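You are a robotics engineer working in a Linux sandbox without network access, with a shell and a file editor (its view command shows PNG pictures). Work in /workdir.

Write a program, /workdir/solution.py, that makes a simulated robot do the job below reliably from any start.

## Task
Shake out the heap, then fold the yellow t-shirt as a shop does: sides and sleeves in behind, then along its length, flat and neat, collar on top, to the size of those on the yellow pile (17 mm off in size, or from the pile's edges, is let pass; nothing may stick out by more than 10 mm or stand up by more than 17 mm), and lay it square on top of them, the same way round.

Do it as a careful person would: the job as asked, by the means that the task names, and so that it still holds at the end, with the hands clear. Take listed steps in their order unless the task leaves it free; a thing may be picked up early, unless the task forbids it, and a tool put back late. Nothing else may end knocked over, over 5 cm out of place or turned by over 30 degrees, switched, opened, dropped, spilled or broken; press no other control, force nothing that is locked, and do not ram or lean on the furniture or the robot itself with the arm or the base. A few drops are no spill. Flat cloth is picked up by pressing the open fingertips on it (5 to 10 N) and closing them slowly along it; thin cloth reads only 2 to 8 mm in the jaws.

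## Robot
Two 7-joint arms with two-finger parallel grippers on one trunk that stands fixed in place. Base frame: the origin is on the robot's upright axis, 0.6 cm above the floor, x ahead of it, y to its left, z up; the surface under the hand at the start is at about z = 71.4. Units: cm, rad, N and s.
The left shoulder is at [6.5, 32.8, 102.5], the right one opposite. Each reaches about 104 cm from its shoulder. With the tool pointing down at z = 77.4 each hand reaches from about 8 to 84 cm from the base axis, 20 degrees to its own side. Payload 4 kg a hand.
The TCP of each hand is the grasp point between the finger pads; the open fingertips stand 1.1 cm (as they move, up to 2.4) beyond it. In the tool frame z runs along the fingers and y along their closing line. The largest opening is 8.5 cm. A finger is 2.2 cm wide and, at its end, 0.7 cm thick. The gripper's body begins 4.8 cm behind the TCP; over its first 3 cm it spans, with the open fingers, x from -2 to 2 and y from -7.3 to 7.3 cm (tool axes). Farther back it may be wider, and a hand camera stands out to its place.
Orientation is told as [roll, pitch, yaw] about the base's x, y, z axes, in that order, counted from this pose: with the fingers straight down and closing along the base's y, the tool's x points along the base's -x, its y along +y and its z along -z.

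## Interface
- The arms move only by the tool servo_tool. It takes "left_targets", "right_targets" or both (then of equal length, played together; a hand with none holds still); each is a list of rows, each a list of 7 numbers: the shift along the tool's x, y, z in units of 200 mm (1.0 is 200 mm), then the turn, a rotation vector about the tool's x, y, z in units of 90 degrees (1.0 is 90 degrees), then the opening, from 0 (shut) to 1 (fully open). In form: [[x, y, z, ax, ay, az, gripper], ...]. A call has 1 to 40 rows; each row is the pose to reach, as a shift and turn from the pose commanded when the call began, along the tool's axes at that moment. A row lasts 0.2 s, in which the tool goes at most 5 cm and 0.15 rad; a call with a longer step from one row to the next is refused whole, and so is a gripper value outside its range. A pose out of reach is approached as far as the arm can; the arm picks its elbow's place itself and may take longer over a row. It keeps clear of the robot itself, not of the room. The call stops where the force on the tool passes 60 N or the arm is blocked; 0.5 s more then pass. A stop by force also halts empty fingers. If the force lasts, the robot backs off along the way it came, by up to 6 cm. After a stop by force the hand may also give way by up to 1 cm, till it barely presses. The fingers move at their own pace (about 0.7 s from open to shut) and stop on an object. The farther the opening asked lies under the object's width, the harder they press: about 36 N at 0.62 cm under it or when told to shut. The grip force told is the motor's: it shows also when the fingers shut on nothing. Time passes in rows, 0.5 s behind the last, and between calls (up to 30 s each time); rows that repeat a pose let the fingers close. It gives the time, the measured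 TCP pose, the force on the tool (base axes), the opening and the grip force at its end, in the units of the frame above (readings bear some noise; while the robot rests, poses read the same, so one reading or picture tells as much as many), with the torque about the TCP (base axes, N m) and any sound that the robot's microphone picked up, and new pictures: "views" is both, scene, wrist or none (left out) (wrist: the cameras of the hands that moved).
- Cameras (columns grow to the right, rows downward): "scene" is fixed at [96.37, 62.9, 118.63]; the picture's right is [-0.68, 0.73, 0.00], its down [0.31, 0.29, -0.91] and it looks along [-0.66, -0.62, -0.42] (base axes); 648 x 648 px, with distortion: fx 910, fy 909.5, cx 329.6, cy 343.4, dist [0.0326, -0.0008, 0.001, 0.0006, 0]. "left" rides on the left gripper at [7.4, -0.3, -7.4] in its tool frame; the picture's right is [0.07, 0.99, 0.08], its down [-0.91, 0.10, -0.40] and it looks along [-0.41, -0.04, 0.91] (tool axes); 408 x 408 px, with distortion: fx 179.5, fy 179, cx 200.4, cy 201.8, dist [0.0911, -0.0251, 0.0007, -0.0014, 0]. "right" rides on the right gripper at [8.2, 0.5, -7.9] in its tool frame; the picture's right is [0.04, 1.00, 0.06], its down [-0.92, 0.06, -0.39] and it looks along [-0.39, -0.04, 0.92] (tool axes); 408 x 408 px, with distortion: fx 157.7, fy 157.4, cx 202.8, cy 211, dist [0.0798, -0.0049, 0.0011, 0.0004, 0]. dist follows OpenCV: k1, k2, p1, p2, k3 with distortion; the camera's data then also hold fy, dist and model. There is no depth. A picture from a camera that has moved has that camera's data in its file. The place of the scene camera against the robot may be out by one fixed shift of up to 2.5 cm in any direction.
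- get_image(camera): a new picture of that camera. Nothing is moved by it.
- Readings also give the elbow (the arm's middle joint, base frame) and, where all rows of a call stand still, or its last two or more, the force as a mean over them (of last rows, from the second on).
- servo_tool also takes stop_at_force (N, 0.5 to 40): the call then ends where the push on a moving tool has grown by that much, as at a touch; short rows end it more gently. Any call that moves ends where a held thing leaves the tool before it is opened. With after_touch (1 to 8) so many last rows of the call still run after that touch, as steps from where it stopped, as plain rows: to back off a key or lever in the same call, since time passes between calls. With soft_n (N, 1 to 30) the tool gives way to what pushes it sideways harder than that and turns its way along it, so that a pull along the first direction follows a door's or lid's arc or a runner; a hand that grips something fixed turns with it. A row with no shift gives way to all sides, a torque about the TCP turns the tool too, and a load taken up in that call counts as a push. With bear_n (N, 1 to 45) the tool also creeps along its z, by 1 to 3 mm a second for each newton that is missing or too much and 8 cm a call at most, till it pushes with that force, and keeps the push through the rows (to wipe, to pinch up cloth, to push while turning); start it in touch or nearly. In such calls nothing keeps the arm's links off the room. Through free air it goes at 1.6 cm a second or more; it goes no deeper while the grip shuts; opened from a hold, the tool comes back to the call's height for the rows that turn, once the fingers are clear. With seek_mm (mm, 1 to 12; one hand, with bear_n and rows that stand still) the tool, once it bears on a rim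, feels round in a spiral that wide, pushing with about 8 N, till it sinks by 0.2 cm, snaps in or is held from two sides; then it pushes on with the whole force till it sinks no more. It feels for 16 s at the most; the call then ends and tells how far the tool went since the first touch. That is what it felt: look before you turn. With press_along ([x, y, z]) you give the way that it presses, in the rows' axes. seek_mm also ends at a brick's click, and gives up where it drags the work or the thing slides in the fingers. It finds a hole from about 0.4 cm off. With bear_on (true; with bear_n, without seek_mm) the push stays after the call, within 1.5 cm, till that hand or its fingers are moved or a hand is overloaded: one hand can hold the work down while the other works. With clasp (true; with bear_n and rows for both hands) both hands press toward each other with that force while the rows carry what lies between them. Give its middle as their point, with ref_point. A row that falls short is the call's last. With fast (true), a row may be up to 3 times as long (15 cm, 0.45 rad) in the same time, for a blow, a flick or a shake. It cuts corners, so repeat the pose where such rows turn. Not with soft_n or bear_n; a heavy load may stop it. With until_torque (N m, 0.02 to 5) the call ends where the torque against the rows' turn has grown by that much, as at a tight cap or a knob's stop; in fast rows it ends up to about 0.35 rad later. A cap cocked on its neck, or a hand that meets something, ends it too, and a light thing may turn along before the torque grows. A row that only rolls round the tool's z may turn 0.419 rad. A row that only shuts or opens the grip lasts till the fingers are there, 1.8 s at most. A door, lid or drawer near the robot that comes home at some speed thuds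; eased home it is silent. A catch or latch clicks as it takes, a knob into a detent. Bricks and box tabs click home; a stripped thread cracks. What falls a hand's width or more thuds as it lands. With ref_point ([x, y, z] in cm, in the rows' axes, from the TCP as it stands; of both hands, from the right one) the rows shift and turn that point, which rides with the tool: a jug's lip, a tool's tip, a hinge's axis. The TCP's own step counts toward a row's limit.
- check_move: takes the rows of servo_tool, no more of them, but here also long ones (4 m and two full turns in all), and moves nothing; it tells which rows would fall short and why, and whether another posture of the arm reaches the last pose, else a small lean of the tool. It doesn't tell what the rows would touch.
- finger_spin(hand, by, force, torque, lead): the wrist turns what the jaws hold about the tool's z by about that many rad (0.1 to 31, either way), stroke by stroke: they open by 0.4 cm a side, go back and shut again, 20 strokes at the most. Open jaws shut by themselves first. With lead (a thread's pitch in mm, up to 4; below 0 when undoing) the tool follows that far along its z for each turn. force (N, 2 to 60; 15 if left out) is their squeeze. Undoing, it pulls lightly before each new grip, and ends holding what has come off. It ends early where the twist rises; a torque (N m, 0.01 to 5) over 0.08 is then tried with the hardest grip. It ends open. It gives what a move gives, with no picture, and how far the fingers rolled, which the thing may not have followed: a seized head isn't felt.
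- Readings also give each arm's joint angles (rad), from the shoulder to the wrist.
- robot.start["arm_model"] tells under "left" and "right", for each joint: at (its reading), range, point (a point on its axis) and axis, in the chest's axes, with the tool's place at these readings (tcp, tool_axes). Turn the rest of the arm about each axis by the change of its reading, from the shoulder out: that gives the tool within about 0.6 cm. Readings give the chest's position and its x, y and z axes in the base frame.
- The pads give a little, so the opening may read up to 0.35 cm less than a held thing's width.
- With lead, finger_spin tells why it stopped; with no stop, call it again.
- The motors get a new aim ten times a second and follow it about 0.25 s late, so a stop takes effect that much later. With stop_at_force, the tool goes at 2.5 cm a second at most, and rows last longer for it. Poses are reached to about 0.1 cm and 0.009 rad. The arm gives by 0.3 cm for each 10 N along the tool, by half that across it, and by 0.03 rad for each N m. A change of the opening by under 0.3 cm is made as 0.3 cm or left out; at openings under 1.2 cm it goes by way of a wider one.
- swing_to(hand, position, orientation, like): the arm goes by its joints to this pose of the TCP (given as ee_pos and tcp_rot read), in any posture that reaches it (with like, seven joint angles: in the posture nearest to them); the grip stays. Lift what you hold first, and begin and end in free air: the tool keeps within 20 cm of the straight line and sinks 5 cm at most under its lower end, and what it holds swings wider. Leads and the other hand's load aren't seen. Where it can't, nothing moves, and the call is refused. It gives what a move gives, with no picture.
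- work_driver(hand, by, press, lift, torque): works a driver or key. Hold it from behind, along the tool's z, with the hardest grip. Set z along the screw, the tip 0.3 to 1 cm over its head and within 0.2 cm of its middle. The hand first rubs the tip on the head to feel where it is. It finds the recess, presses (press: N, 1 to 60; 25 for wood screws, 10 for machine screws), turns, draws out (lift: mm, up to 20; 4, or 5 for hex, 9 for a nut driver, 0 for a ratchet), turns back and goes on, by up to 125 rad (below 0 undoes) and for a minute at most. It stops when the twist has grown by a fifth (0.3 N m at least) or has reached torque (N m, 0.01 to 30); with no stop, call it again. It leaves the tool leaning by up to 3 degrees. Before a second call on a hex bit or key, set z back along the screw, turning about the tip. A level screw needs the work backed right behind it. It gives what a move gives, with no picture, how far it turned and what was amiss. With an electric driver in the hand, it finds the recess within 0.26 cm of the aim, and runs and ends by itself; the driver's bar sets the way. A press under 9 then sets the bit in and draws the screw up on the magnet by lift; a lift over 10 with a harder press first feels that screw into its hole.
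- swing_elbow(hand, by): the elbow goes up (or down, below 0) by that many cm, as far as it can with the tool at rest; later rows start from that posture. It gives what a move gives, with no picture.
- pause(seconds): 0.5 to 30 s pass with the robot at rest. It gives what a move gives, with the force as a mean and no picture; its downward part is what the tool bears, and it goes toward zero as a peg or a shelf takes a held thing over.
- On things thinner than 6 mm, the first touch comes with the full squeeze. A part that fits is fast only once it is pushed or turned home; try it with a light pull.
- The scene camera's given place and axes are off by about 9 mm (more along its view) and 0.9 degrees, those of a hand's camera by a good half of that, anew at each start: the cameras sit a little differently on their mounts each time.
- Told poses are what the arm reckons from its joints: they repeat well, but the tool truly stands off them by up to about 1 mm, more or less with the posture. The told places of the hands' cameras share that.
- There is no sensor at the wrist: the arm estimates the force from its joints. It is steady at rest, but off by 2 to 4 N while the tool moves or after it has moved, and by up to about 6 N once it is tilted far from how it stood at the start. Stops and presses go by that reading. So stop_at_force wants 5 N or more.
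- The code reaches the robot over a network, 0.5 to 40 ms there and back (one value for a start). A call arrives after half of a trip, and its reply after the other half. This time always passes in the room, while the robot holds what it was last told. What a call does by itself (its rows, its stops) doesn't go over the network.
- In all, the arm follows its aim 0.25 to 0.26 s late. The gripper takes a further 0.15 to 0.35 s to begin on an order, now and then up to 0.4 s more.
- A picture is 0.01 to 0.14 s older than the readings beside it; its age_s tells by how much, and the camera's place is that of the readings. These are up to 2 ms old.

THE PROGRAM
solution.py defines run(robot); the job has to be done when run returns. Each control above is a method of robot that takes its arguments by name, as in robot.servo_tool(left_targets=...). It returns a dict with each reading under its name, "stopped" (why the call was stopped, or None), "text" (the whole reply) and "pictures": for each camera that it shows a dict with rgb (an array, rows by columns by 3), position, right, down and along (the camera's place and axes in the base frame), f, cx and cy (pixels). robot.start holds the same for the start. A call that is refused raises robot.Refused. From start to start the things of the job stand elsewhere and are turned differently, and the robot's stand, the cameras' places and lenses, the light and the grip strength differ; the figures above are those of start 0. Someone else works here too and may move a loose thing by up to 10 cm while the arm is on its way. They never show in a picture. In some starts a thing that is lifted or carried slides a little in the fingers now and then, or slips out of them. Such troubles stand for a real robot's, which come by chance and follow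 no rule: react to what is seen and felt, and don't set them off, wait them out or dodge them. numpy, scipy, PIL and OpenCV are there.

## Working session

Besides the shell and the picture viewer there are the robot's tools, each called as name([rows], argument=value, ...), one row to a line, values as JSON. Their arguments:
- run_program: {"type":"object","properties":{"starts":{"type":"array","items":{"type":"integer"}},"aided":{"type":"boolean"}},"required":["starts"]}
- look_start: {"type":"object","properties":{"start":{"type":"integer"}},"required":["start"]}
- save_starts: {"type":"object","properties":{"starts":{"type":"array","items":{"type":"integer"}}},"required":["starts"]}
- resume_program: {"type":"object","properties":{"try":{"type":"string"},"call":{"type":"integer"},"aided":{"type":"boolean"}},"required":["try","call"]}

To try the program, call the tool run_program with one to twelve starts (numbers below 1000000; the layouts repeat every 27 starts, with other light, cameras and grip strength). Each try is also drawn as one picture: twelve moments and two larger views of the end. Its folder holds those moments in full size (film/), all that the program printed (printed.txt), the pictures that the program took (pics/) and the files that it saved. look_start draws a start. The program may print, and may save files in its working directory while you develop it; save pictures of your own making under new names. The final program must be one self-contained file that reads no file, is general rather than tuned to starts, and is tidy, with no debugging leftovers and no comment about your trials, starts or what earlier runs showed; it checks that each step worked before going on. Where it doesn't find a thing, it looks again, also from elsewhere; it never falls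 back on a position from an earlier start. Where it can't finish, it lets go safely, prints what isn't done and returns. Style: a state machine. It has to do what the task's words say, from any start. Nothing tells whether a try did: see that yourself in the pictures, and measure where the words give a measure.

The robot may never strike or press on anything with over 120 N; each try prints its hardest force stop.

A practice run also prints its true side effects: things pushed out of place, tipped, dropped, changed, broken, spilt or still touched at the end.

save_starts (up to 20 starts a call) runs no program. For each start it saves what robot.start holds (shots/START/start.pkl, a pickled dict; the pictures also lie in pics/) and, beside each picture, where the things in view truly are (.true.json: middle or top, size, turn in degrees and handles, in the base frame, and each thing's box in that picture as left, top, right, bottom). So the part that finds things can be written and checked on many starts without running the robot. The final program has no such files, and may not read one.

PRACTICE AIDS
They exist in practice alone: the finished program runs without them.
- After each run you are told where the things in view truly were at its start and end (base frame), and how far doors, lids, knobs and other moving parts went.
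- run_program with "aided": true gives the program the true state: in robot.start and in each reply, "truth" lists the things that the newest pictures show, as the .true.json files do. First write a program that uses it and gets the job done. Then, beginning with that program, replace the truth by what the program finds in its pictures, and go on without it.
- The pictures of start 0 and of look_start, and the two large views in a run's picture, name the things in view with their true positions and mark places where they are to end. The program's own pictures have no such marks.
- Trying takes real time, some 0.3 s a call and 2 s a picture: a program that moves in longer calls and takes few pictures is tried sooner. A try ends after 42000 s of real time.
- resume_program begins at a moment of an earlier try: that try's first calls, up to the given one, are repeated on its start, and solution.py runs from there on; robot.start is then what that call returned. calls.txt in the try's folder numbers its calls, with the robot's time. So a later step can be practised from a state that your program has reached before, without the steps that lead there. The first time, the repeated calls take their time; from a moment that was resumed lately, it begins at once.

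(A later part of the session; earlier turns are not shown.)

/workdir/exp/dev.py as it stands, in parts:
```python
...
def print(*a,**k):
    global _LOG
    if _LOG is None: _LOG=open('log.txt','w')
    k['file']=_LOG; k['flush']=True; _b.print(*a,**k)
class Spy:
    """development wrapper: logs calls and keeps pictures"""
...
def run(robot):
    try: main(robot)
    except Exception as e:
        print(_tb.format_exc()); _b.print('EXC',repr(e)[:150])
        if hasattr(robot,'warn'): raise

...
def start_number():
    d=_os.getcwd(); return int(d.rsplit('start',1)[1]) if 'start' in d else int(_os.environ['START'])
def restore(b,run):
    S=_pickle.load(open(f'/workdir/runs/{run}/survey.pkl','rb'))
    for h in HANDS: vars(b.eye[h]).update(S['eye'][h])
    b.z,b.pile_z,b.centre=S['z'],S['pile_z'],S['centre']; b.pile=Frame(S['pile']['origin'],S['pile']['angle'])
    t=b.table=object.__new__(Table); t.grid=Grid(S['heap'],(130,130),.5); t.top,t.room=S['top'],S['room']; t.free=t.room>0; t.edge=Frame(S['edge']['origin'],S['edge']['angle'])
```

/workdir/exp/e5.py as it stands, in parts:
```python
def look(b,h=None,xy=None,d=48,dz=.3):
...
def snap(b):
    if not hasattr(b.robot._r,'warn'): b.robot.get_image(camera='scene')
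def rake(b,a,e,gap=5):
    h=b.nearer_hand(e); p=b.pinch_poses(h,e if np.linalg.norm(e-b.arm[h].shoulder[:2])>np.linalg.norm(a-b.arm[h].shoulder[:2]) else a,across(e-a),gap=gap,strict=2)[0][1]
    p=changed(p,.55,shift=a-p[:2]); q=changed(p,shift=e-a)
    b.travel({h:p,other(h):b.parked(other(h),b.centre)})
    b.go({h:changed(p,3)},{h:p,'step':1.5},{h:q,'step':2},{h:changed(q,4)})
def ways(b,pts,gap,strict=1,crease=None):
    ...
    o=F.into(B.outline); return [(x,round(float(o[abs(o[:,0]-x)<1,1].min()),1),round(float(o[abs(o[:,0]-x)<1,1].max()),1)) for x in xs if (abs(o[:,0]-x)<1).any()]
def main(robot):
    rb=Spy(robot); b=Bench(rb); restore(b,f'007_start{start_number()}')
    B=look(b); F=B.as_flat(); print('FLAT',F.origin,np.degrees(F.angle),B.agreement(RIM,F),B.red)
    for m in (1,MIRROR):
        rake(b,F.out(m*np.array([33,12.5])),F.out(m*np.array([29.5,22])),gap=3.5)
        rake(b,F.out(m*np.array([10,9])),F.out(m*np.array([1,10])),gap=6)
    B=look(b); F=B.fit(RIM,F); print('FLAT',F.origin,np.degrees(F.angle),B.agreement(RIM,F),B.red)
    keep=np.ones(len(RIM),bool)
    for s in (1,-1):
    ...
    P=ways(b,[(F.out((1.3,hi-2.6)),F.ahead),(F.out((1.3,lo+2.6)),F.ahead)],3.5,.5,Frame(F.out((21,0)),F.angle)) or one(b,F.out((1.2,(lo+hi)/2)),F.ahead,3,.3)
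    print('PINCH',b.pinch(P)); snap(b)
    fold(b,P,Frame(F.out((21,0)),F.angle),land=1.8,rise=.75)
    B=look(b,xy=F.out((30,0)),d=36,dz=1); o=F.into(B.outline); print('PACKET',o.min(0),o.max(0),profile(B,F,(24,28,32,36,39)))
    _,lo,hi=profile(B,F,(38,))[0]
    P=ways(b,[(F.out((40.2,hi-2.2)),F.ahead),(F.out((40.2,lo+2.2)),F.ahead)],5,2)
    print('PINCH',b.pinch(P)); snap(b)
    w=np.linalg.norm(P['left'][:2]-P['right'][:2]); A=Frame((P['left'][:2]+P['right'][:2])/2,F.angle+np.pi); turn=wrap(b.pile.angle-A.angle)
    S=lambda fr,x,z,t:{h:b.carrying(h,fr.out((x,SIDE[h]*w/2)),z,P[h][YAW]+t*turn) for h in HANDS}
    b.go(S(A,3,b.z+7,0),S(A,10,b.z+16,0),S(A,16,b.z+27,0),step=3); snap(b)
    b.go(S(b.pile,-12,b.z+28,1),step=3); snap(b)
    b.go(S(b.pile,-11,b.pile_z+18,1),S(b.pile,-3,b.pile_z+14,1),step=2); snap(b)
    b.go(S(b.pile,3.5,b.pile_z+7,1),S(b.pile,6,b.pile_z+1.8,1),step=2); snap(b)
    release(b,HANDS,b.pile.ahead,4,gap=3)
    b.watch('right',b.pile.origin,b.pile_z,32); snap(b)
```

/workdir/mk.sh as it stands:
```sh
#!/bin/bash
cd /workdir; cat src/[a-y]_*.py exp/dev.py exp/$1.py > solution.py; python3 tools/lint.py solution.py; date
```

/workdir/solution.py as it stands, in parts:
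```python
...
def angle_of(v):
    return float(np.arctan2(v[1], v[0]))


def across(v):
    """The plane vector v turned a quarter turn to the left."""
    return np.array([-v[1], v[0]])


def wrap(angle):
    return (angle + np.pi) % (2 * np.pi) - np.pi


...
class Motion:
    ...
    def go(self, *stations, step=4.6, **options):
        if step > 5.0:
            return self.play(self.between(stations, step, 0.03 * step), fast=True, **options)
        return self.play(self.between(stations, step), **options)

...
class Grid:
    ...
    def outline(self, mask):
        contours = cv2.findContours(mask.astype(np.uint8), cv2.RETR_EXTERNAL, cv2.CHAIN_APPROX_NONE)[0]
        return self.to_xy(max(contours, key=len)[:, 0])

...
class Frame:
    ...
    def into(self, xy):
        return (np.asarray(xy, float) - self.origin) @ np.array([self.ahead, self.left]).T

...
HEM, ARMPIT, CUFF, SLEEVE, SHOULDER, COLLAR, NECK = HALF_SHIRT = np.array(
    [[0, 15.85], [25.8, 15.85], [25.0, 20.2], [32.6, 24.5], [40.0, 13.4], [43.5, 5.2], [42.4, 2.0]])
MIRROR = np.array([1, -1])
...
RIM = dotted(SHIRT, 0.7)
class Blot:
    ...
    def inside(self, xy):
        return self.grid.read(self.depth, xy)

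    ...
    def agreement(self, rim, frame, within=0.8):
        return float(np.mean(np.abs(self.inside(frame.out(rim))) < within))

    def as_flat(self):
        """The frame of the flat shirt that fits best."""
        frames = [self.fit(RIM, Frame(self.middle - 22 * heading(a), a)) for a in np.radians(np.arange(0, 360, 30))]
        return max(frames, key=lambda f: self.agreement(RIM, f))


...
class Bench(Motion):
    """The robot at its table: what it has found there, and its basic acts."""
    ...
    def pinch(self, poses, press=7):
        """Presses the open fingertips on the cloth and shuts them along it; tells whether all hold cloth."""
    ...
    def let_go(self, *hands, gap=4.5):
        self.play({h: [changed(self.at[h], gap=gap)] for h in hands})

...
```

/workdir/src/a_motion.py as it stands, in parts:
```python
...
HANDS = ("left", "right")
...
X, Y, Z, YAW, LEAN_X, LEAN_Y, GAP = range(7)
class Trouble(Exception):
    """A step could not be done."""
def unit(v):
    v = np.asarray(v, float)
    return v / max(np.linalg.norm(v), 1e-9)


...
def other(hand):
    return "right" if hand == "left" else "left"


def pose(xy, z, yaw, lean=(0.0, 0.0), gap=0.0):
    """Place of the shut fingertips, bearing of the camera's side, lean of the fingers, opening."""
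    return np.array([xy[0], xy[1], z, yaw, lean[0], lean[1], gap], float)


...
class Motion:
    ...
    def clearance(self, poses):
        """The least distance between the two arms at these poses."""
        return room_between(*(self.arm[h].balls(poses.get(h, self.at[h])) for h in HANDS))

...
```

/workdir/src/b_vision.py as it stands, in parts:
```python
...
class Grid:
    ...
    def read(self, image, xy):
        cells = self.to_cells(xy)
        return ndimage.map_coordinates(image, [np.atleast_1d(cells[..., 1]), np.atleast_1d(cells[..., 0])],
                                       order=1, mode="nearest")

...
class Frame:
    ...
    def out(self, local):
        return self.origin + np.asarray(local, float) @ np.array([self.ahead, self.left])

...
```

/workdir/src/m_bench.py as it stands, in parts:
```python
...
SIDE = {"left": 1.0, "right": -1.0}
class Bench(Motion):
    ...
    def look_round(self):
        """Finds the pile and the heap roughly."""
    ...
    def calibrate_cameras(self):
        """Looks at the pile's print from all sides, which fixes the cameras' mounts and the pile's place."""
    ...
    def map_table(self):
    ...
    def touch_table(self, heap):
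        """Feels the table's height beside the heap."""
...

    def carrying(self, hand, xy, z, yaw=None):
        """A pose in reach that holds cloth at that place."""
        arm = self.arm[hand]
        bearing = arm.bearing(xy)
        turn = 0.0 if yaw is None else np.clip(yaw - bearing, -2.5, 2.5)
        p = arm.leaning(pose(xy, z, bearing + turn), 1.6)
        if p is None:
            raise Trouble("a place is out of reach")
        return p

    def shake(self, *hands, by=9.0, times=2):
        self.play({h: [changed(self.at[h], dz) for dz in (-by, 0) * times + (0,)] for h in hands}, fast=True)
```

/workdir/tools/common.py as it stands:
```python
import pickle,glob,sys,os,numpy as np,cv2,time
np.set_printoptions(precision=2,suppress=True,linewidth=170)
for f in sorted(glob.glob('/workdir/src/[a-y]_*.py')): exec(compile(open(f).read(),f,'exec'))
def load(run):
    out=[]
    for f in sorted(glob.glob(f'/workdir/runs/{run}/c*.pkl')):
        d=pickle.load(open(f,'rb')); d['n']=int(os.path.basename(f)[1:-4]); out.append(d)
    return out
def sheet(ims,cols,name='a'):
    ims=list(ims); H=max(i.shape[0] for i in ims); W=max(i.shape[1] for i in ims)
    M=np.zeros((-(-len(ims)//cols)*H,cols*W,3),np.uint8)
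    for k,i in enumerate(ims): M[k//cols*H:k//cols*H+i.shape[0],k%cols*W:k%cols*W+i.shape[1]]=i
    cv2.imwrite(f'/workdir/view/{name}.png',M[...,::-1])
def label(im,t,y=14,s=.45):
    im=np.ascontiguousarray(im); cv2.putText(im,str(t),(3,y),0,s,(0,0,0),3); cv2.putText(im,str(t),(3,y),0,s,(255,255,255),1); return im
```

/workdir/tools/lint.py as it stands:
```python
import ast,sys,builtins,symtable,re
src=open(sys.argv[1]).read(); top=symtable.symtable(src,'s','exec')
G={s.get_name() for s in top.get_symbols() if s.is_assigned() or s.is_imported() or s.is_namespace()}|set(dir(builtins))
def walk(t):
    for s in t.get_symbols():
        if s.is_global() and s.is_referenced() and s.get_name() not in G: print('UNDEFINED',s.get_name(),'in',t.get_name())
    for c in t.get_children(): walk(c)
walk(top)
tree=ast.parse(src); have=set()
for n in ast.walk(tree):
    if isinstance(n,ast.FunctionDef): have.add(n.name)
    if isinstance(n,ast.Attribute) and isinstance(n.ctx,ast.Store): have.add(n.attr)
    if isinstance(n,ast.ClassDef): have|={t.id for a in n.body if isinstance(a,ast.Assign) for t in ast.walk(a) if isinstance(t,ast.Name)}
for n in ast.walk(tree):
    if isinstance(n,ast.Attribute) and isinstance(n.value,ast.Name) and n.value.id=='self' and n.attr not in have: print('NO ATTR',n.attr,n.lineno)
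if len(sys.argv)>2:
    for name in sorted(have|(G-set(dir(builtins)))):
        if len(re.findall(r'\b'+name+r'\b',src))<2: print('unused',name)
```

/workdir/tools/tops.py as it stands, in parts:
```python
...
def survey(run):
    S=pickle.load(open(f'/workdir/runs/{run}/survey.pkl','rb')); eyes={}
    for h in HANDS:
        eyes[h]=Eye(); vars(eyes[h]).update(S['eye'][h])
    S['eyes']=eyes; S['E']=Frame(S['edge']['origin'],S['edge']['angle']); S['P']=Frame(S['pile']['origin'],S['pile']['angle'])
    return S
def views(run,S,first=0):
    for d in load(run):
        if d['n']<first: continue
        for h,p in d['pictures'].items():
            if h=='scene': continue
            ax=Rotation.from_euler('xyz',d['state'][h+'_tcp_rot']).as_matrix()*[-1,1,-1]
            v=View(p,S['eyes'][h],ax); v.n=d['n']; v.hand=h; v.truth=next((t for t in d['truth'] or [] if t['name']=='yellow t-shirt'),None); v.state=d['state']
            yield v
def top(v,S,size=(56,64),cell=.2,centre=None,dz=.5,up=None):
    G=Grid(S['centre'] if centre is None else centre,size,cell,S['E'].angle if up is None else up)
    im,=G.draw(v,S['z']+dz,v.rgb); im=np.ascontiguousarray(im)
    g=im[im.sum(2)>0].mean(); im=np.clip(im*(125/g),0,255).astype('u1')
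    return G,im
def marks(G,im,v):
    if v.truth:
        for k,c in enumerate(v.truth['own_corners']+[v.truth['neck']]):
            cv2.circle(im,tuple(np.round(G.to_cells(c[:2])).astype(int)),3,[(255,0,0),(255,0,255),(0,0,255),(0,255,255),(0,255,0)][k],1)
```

```bash
cd /workdir && python3 - <<'E'
s=open('/workdir/src/m_bench.py').read()
s=s.replace("    def carrying(self, hand, xy, z, yaw=None):","    def carrying(self, hand, xy, z, yaw=None, lean=(0.0, 0.0)):").replace("pose(xy, z, bearing + turn), 1.6)","pose(xy, z, bearing + turn, lean), 1.6)")
s=s.replace("    def shake(",'''    def carrying_pair(self, places, z, yaws):
        """Poses that hold cloth at two places, with the wrists spread as far as the arms need."""
        for spread in np.arange(0.0, 0.81, 0.05):
            poses = {h: self.carrying(h, places[h], z, yaws[h], spread * unit(places[other(h)] - places[h]))
                     for h in HANDS}
            if self.clearance(poses) > 2.5:
                return poses
        raise Trouble("the arms are in each other's way")

    def shake(''')
open('/workdir/src/m_bench.py','w').write(s)
s=open('/workdir/exp/e5.py').read()
s=s.replace("{h:b.carrying(h,fr.out((x,SIDE[h]*w/2)),z,P[h][YAW]+t*turn) for h in HANDS}","b.carrying_pair({h:fr.out((x,SIDE[h]*w/2)) for h in HANDS},z,{h:P[h][YAW]+t*turn for h in HANDS})")
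open('/workdir/exp/e5.py','w').write(s)
E
./mk.sh e5; for s in 8 0; do FLAT=1 python3 tools/mock.py $s 2>&1 | tail -6 ; done
```

```text
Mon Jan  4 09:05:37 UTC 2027
8
   t=115 cpu=2
   1
   reach left t=1.8 [ 31.07  52.87 111.01  -2.45  -0.    -0.     8.5 ] 52.7 [-0.67  0.01  0.    1.56  0.    1.56  3.12]
0 t=119 cpu=2 0
```

resume_program(try="007_start8", call=108, aided=true)

```text
start 8: the program ran to its end; ended at 348 s after 74 calls; force stops 0; side effects: welcome towel was pushed out of place; picture: runs/010_start8/film.png
truly, at the start (base frame, cm): yellow t-shirt middle [59.7, 27.9, 73.4], its own corners (two of the hem, then the upper outer ends) [[58.2, 37.4, 71.4], [60.9, 33.4, 72.8], [48.8, 34.3, 72.9], [69.1, 21.1, 71.3]], the middle of its top edge [53.9, 35.4, 71.3], 25% lying open; welcome tray middle [55.3, 67.8, 72.4], turned -84.0 degrees; brandy flask middle [75.2, 59.6, 76.1], turned -86.0 degrees; folded yellow t-shirt middle [66.6, -4.4, 74.3], turned -108.0 degrees
truly, at the end (base frame, cm): yellow t-shirt middle [63.7, 17.1, 73.7], its own corners (two of the hem, then the upper outer ends) [[72.7, 8.5, 71.3], [59.5, 26.7, 73.7], [61.3, 22.0, 76.2], [74.3, 4.1, 74.7]], the middle of its top edge [56.4, 20.6, 73.4], 22% lying open; folded yellow t-shirt middle [67.0, -4.8, 74.3], turned -106.0 degrees; folded yellow t-shirt middle [66.8, -3.8, 72.2], turned -109.0 degrees; welcome tray middle [58.4, 64.8, 72.4], turned -83.0 degrees; brandy flask middle [75.2, 59.6, 76.1], turned -86.0 degrees
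```

```bash
cd /workdir && grep -v '^  ' runs/010_start8/log.txt | cut -c1-260; grep -E 'reach|stopped' runs/010_start8/log.txt | cut -c1-300; cat > tools/seq.py <<'E'
exec(open('/workdir/tools/tops.py').read())
run,sv=sys.argv[1:3]; x0,y0,x1,y1=map(int,sys.argv[3].split(',')); sc=float(sys.argv[4]); cols=int(sys.argv[5]); lo,hi=map(int,sys.argv[6].split('-')) if len(sys.argv)>6 else (0,9999)
ims=[label(cv2.resize(d['pictures']['scene']['rgb'][y0:y1,x0:x1],None,fx=sc,fy=sc,interpolation=cv2.INTER_AREA),d['n']) for d in load(run) if 'scene' in d['pictures'] and lo<=d['n']<=hi]
sheet([np.clip(i*1.25,0,255).astype('u1') for i in ims],cols)
E
python3 tools/seq.py 010_start8 007_start8 0,230,540,648 .58 4
```

```text
FLAT [86.96 31.07] 183.6159975628187 0.6170212765957447 0.0
FLAT [95.34 29.55] 177.35061962162249 0.6680851063829787 0.0
WAYS (np.float64(0.7508704217791548), {'left': array([93.25, 14.68, 71.84, -0.57,  0.63, -0.4 ,  3.  ]), 'right': array([62.03,  8.37, 71.07, -0.05,  0.  , -0.  ,  3.  ])})
PINCH False
HOLD False
SIDE [95.28 29.11] 176.60605841475063 0.6524822695035462 [(10, -16.3, 14.7), (20, -15.9, 13.2), (30, -23.8, 11.7), (38, -18.6, 11.1)]
PINCH True
HOLD True
PINCH False
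HOLD False
SIDE [90.16 18.02] 144.99904343433695 0.5434782608695652 [(2, -2.7, 5.4), (10, -11.2, 9.1), (20, -20.0, 13.1), (30, -13.9, 18.0), (38, -15.9, 12.0)]
WAYS None
PINCH True
HOLD True
PACKET [ 16.91 -18.37] [43.82 18.13] [(24, -16.9, 15.2), (28, -14.8, 17.3), (32, -13.6, 17.9), (36, -15.4, 15.9), (39, -15.8, 9.8)]
WAYS (np.float64(0.10675824677332468), {'left': array([64.92, 52.06, 70.81,  0.96,  0.  ,  0.  ,  5.  ]), 'right': array([51.95, 33.54, 71.15,  0.96,  0.17,  0.25,  5.  ])})
PINCH FalseTraceback (most recent call last):
  File "/workdir/tools/seq.py", line 4, in <module>
    sheet([np.clip(i*1.25,0,255).astype('u1') for i in ims],cols)
    ~~~~~^^^^^^^^^^^^^^^^^^^^^^^^^^^^^^^^^^^^^^^^^^^^^^^^^^^^^^^^
  File "<string>", line 10, in sheet
ValueError: max() iterable argument is empty
```

View /workdir/view/a.png

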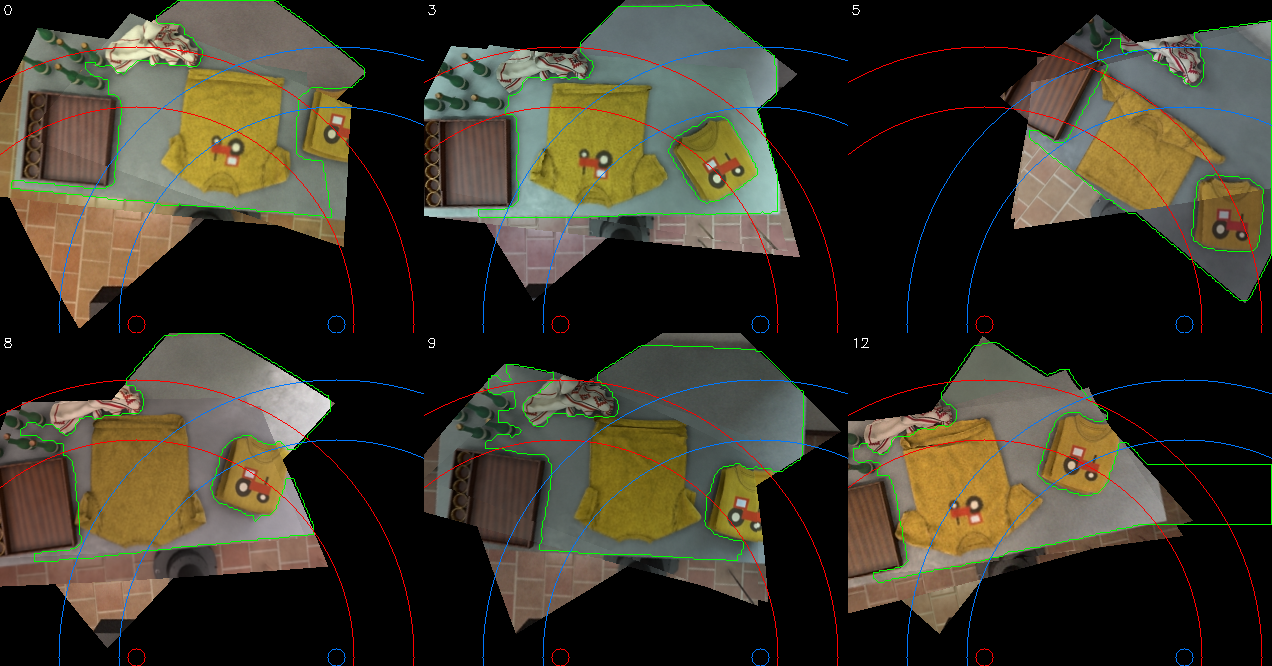

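```bash
cd /workdir && sed -i "s/not hasattr(b.robot._r,'warn')/type(b.robot._r).__name__!='Mock'/" exp/e5.py && sed -i "s/hasattr(robot,'warn')/type(robot).__name__=='Mock'/" exp/dev.py && cat > tools/wr.py <<'E'
exec(open('/workdir/tools/tops.py').read())
run,sv=sys.argv[1:3]; S=survey(sv); ims=[]; lo,hi=map(int,sys.argv[3].split('-')) if len(sys.argv)>3 else (0,9999)
for v in views(run,S,lo):
    if v.n>hi: break
    G,im=top(v,S,size=(58,64),centre=S['centre']+3*S['E'].ahead if v.hand=='left' else S['P'].origin); marks(G,im,v); ims.append(label(im,f'#{v.n} {v.truth and v.truth["lies_open"]} {v.truth and round(v.truth["top_z"]-S["z"],1)}'))
sheet(ims,4)
E
python3 tools/wr.py 010_start8 007_start8; head -42 runs/010_start8/log.txt | grep -v pause | cut -c1-190; python3 - <<'E'
exec(open('/workdir/tools/common.py').read())
for d in load('010_start8'): print(d['n'],[(t['name'][:12],t['centre']) for t in d['truth'] if t['name']!='yellow t-shirt' and 'flask' not in t['name']])
E
```

```text
   #1 servo_tool l1 r1 {'fast': True} t=198.6 real=1 | l [61.18, 30.8, 111.34] F[0.2, 0.0, 0.9] o=8.52 | r [47.63, -38.16, 105.59] F[2.2, 0.8, 1.2] o=4.48
   #3 get_image  {'camera': 'left'} t= real=3
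      truth [[81.2, 45.8, 73.4], [83.7, 15.2, 73.3], [55.0, 10.7, 73.7], [51.7, 46.4, 73.1]] neck [44.8, 27.4, 71.5] open 0.88 top 74.1 
FLAT [86.96 31.07] 183.6159975628187 0.6170212765957447 0.0
   #4 servo_tool l5 r5 {'fast': True} t=201.3 real=5 | l [54.8, 16.42, 89.5] F[-0.3, 0.2, 2.1] o=3.56 | r [47.65, -38.15, 105.55] F[2.0, 0.5, 1.0] o=4.48
   #5 servo_tool l12  t=204.2 real=30 | l [58.86, 7.15, 77.95] F[1.3, -0.9, 1.4] o=3.56
   #6 servo_tool l8 r8 {'fast': True} t=207.1 real=40 | l [76.81, 21.4, 89.41] F[0.1, 1.7, 1.0] o=6.0 | r [47.63, -38.17, 105.54] F[0.5, 0.4, 1.0] o=4.48
   #7 servo_tool l11  t=209.8 real=55 | l [85.82, 20.97, 77.8] F[0.6, 1.9, -1.8] o=6.0
   #8 servo_tool l9 r9 {'fast': True} t=213.0 real=66 | l [53.31, 41.4, 89.52] F[1.2, -0.2, 2.3] o=3.52 | r [47.63, -38.17, 105.55] F[-0.1, 0.4, 1.3] o=4.48
   #9 servo_tool l12  t=216.7 real=85 | l [56.09, 51.15, 77.87] F[1.4, -0.7, 2.0] o=3.52
   #10 servo_tool l8 r8 {'fast': True} t=219.6 real=87 | l [75.7, 39.34, 89.45] F[0.1, 1.0, 0.9] o=6.0 | r [47.62, -38.15, 105.55] F[0.6, -0.2, 1.8] o=4.48
   #11 servo_tool l11  t=222.2 real=109 | l [84.42, 40.84, 77.66] F[-0.2, 1.5, -1.3] o=6.0
   #12 servo_tool l6 r6 {'fast': True} t=224.2 real=122 | l [61.05, 30.78, 111.56] F[-0.1, 1.2, 2.9] o=8.52 | r [47.61, -38.16, 105.55] F[0.4, -1.0, 2.0] o=4.48
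   #14 get_image  {'camera': 'left'} t= real=124
      truth [[86.1, 44.7, 73.3], [88.5, 15.6, 73.5], [62.0, 7.7, 72.9], [63.1, 54.4, 72.3]] neck [53.3, 31.0, 71.4] open 0.83 top 74.2 
FLAT [95.34 29.55] 177.35061962162249 0.6680851063829787 0.0
WAYS (np.float64(0.7508704217791548), {'left': array([93.25, 14.68, 71.84, -0.57,  0.63, -0.4 ,  3.  ]), 'right': array([62.03,  8.37, 71.07, -0.05,  0.  , -0.  ,  3.  ])})
   #15 servo_tool l6 r6 {'fast': True} t=228.4 real=127 | l [91.81, 15.41, 88.97] F[1.1, 1.7, -2.3] o=3.0 | r [62.04, 8.19, 89.43] F[0.4, 0.1, 0.1] o=2.96
   #16 servo_tool l5 r5  t=230.7 real=146 | l [91.82, 15.44, 74.6] F[-0.8, 1.1, -2.2] o=3.0 | r [62.17, 8.42, 74.99] F[-0.1, 0.9, 9.4] o=3.0
   #17 servo_tool l5 r5 {'bear_n': 7} t=232.2 real=163 | l [92.75, 14.87, 73.57] F[-1.7, 3.4, 2.7] o=3.0 | r [62.16, 8.37, 74.99] F[1.6, 1.4, 7.2] o=3.0
   #18 servo_tool l3 r3  t=238.8 real=233 | l [92.77, 14.72, 73.62] F[-1.1, 2.1, 2.2] o=0.0 | r [62.03, 8.18, 74.67] F[1.0, -0.6, 1.0] o=0.2
PINCH False
   #19 servo_tool l7 r7  t=241.5 real=260 | l [92.93, 19.08, 77.44] F[0.8, 1.7, -1.8] o=0.0 | r [62.2, 19.21, 84.37] F[0.7, -0.5, 1.1] o=0.2
   #20 servo_tool l7 r7  t=243.4 real=282 | l [93.14, 23.36, 74.24] F[0.9, 2.2, -0.7] o=0.0 | r [62.2, 30.07, 75.3] F[0.6, -1.3, 0.8] o=0.2
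HOLD False
   #21 servo_tool l1 r1  t=245.3 real=303 | l [93.15, 23.36, 74.25] F[1.2, 2.3, -0.6] o=2.48 | r [62.27, 30.1, 75.33] F[0.6, -0.9, 0.3] o=2.48
   #22 servo_tool l7 r7  t=247.9 real=318 | l [93.34, 27.43, 78.36] F[1.2, 1.9, -1.8] o=2.48 | r [62.35, 33.98, 79.25] F[0.6, -0.7, -0.1] o=2.48
   #23 servo_tool l11 r11 {'fast': True} t=251.7 real=322 | l [61.31, 30.98, 111.06] F[1.2, 0.0, 2.0] o=8.52 | r [48.16, -38.3, 105.21] F[-0.7, 0.5, 0.8] o=2.48
   #25 get_image  {'camera': 'left'} t= real=323
      truth [[86.1, 44.7, 73.3], [88.6, 15.6, 73.4], [63.8, 31.4, 72.2], [63.1, 54.4, 72.3]] neck [53.3, 31.0, 71.4] open 0.72 top 74.2 
SIDE [95.28 29.11] 176.60605841475063 0.6524822695035462 [(10, -16.3, 14.7), (20, -15.9, 13.2), (30, -23.8, 11.7), (38, -18.6, 11.1)]
   #26 servo_tool r1 {'fast': True} t=254.2 real=324 | r [48.0, -38.31, 105.19] F[-0.1, 0.2, 1.2] o=2.48
   #27 servo_tool l5 {'fast': True} t=255.8 real=326 | l [93.57, 44.22, 88.71] F[0.7, 2.1, -2.0] o=3.04
   #28 servo_tool l5  t=257.3 real=336 | l [93.61, 44.24, 74.45] F[1.0, 1.9, 3.8] o=3.04
   #29 servo_tool l5 {'bear_n': 7} t=258.9 real=355 | l [93.97, 44.34, 74.25] F[0.7, 3.0, 5.4] o=3.04
   #30 servo_tool l3  t=265.8 real=408 | l [94.04, 44.48, 74.3] F[1.5, 5.3, 4.5] o=0.88
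PINCH True
   #31 servo_tool l3  t=268.1 real=424 | l [93.69, 41.14, 77.53] F[1.5, 2.9, -0.5] o=0.32
   #32 servo_tool l4  t=269.5 real=436 | l [93.45, 36.73, 75.05] F[0.6, 4.6, 2.0] o=0.32
3 []
14 []
25 []
37 []
49 []
61 [('embroidered ', [91.2, 37.4, 72.9]), ('welcome tray', [56.4, 66.3, 72.4])]
74 [('folded yello', [67.0, -4.8, 74.3]), ('folded yello', [66.8, -3.8, 72.2]), ('welcome tray', [58.4, 64.8, 72.4])]
```

View /workdir/view/a.png

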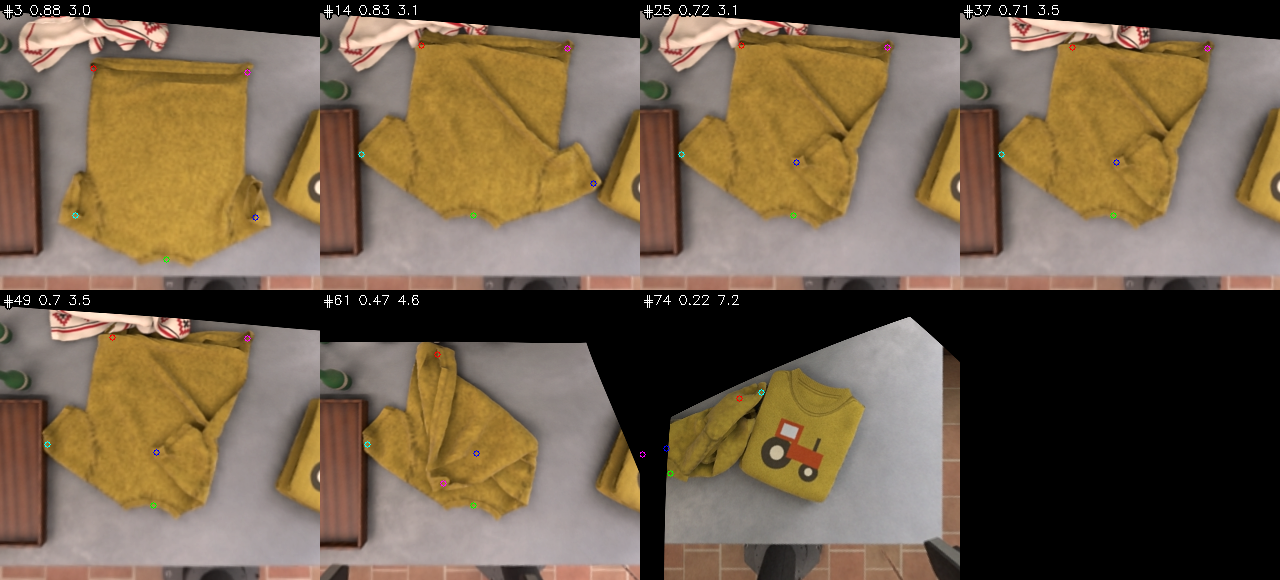

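```bash
cd /workdir && python3 - <<'E'
s=open('/workdir/exp/e5.py').read()
open('/workdir/exp/lib.py','w').write(s[:s.index('def main(')].replace("def rake(","def _rake(")+'''
def on_edge(B,xy):
    i=np.argmin(np.linalg.norm(B.outline-xy,axis=1)); near=B.outline[np.linalg.norm(B.outline-B.outline[i],axis=1)<2]
    t=np.linalg.svd(near-near.mean(0))[2][0]; n=across(t)
    if B.inside(B.outline[i]+n)[0]<0: n=-n
    return B.outline[i],n
''')
E
cat > mk.sh <<'E'
#!/bin/bash
cd /workdir; cat src/[a-y]_*.py exp/dev.py exp/lib.py exp/$1.py > solution.py; python3 tools/lint.py solution.py; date
E
cat > exp/e6.py <<'E'
def main(robot):
    rb=Spy(robot); b=Bench(rb); restore(b,f'007_start{start_number()}')
    E=b.table.edge; c=E.into(b.centre)
    B=look(b); F=B.as_flat(); print('FLAT',F.origin,np.degrees(F.angle),B.agreement(RIM,F),B.red)
    pts=[]
    for m in (MIRROR,1):
        e,n=on_edge(B,F.out(m*SHOULDER)); pts.append((e+.4*n,across(n)))
    P=ways(b,pts,3.0,2); print('PINCH',b.pinch(P)); snap(b)
    d=P['left'][:2]-P['right'][:2]; w=np.linalg.norm(d)-2.7; turn=wrap(angle_of(E.left)-angle_of(d))
    S=lambda v,z:b.carrying_pair({h:E.out((v,c[1]-2.5+SIDE[h]*w/2)) for h in HANDS},b.z+z,{h:P[h][YAW]+turn for h in HANDS})
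    b.go(S(10,15),S(20,32),S(28,46),step=7); snap(b)
    b.go(S(48,45),S(35,30)); snap(b)
    b.go(S(20,17),S(10,7)); snap(b)
    b.go(S(5,.9),step=2.5); snap(b)
    b.let_go(*HANDS,gap=3); snap(b)
    B=look(b); F=B.as_flat(); print('FLAT',F.origin,np.degrees(F.angle),B.agreement(RIM,F),B.red)
E
./mk.sh e6; FLAT=1 python3 tools/mock.py 8 2>&1 | tail -6
```

```text
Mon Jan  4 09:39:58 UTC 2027
8
   t=31 cpu=1
   1
   reach left t=1.8 [ 31.07  52.87 111.01  -2.45  -0.    -0.     8.5 ] 52.7 [-0.67  0.01  0.    1.56  0.    1.56  3.12]
```

resume_program(try="007_start8", call=108, aided=true)

```text
start 8: the program ran to its end; ended at 226 s after 23 calls; force stops 0; side effects: none; picture: runs/011_start8/film.png
truly, at the start (base frame, cm): yellow t-shirt middle [59.7, 27.9, 73.4], its own corners (two of the hem, then the upper outer ends) [[58.2, 37.4, 71.4], [60.9, 33.4, 72.8], [48.8, 34.3, 72.9], [69.1, 21.1, 71.3]], the middle of its top edge [53.9, 35.4, 71.3], 25% lying open; welcome tray middle [55.3, 67.8, 72.4], turned -84.0 degrees; brandy flask middle [75.2, 59.6, 76.1], turned -86.0 degrees; folded yellow t-shirt middle [66.6, -4.4, 74.3], turned -108.0 degrees
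truly, at the end (base frame, cm): yellow t-shirt middle [62.9, 27.5, 71.8], its own corners (two of the hem, then the upper outer ends) [[83.6, 45.4, 72.2], [85.7, 14.1, 72.1], [56.5, 15.1, 71.9], [54.0, 40.7, 71.3]], the middle of its top edge [43.8, 25.0, 71.4], 85% lying open
```

```bash
cd /workdir && cat > tools/both.py <<'E'
exec(open('/workdir/tools/tops.py').read())
run,sv=sys.argv[1:3]; S=survey(sv); lo,hi=map(int,sys.argv[3].split('-')) if len(sys.argv)>3 else (0,9999)
box=tuple(map(int,sys.argv[4].split(','))) if len(sys.argv)>4 else (0,230,480,648); ims={}
for v in views(run,S,lo):
    if v.n>hi: break
    G,im=top(v,S,size=(56,64),centre=S['centre']+1*S['E'].ahead if np.linalg.norm(v.position[:2]-S['P'].origin)>16 else S['P'].origin); marks(G,im,v); ims[v.n]=label(im,f'#{v.n} {v.truth and v.truth["lies_open"]} {v.truth and round(v.truth["top_z"]-S["z"],1)}')
for d in load(run):
    if 'scene' in d['pictures'] and lo<=d['n']<=hi: ims[d['n']]=label(np.clip(1.25*cv2.resize(d['pictures']['scene']['rgb'][box[1]:box[3],box[0]:box[2]],(320,280),interpolation=cv2.INTER_AREA),0,255).astype('u1'),d['n'])
sheet([ims[k] for k in sorted(ims)],4)
E
R=$(ls runs|tail -1); grep -v '^  ' runs/$R/log.txt | cut -c1-260; grep -E 'reach|stopped' runs/$R/log.txt | cut -c1-300; python3 tools/both.py $R 007_start8 5-99
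```

```text
FLAT [86.98 31.09] 183.6563350210648 0.6170212765957447 0.0
WAYS (np.float64(0.015361742697096788), {'left': array([47.33, 41.74, 71.07, -0.35,  0.  , -0.  ,  3.  ]), 'right': array([48.89, 15.89, 71.07,  0.57,  0.  ,  0.  ,  3.  ])})
PINCH True
FLAT [85.25 30.09] 183.4330212244347 0.6127659574468085 0.0
```

View /workdir/view/a.png

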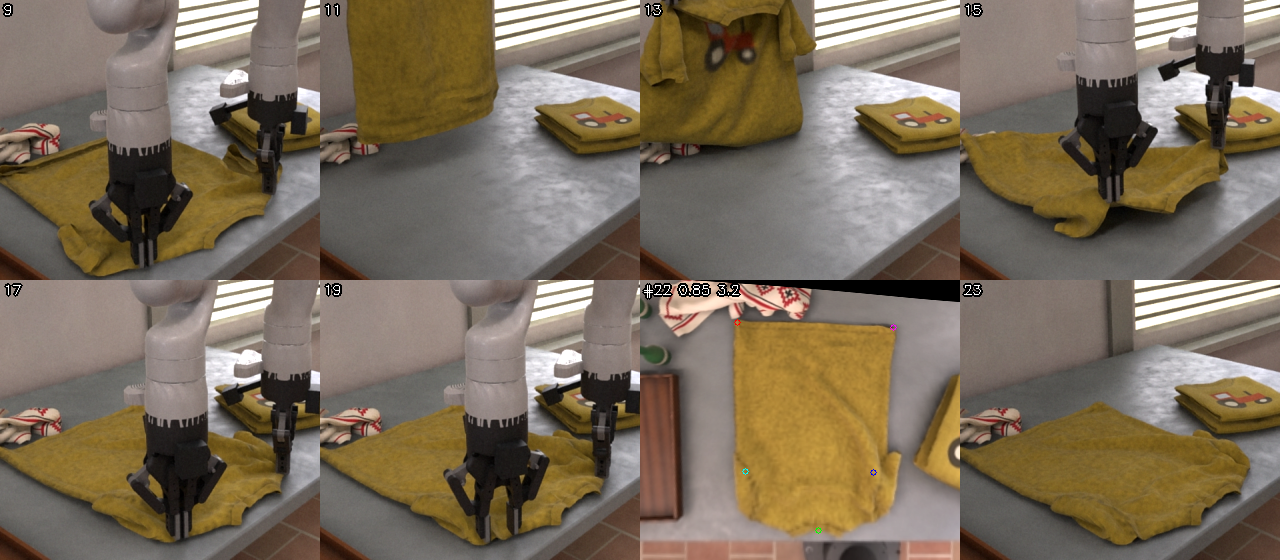

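```bash
cd /workdir && cat > exp/e7.py <<'E'
def main(robot):
    rb=Spy(robot); b=Bench(rb); survey(b)
E
cat >> exp/lib.py <<'E'
def survey(b):
    b.look_round(); b.calibrate_cameras(); heap=b.map_table(); b.touch_table(heap)
    E=b.table.edge; c=E.into(b.centre)
    print('centre',b.centre,c,'z',b.z,'pile',b.pile.origin,np.degrees(b.pile.angle),b.pile_z)
    _pickle.dump(dict(z=b.z,pile_z=b.pile_z,pile=vars(b.pile),centre=b.centre,eye={h:vars(e) for h,e in b.eye.items()},edge=vars(E),heap=heap,top=b.table.top,room=b.table.room),open('survey.pkl','wb'))
    return heap
E
./mk.sh e7
```

```text
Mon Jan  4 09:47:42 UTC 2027
```

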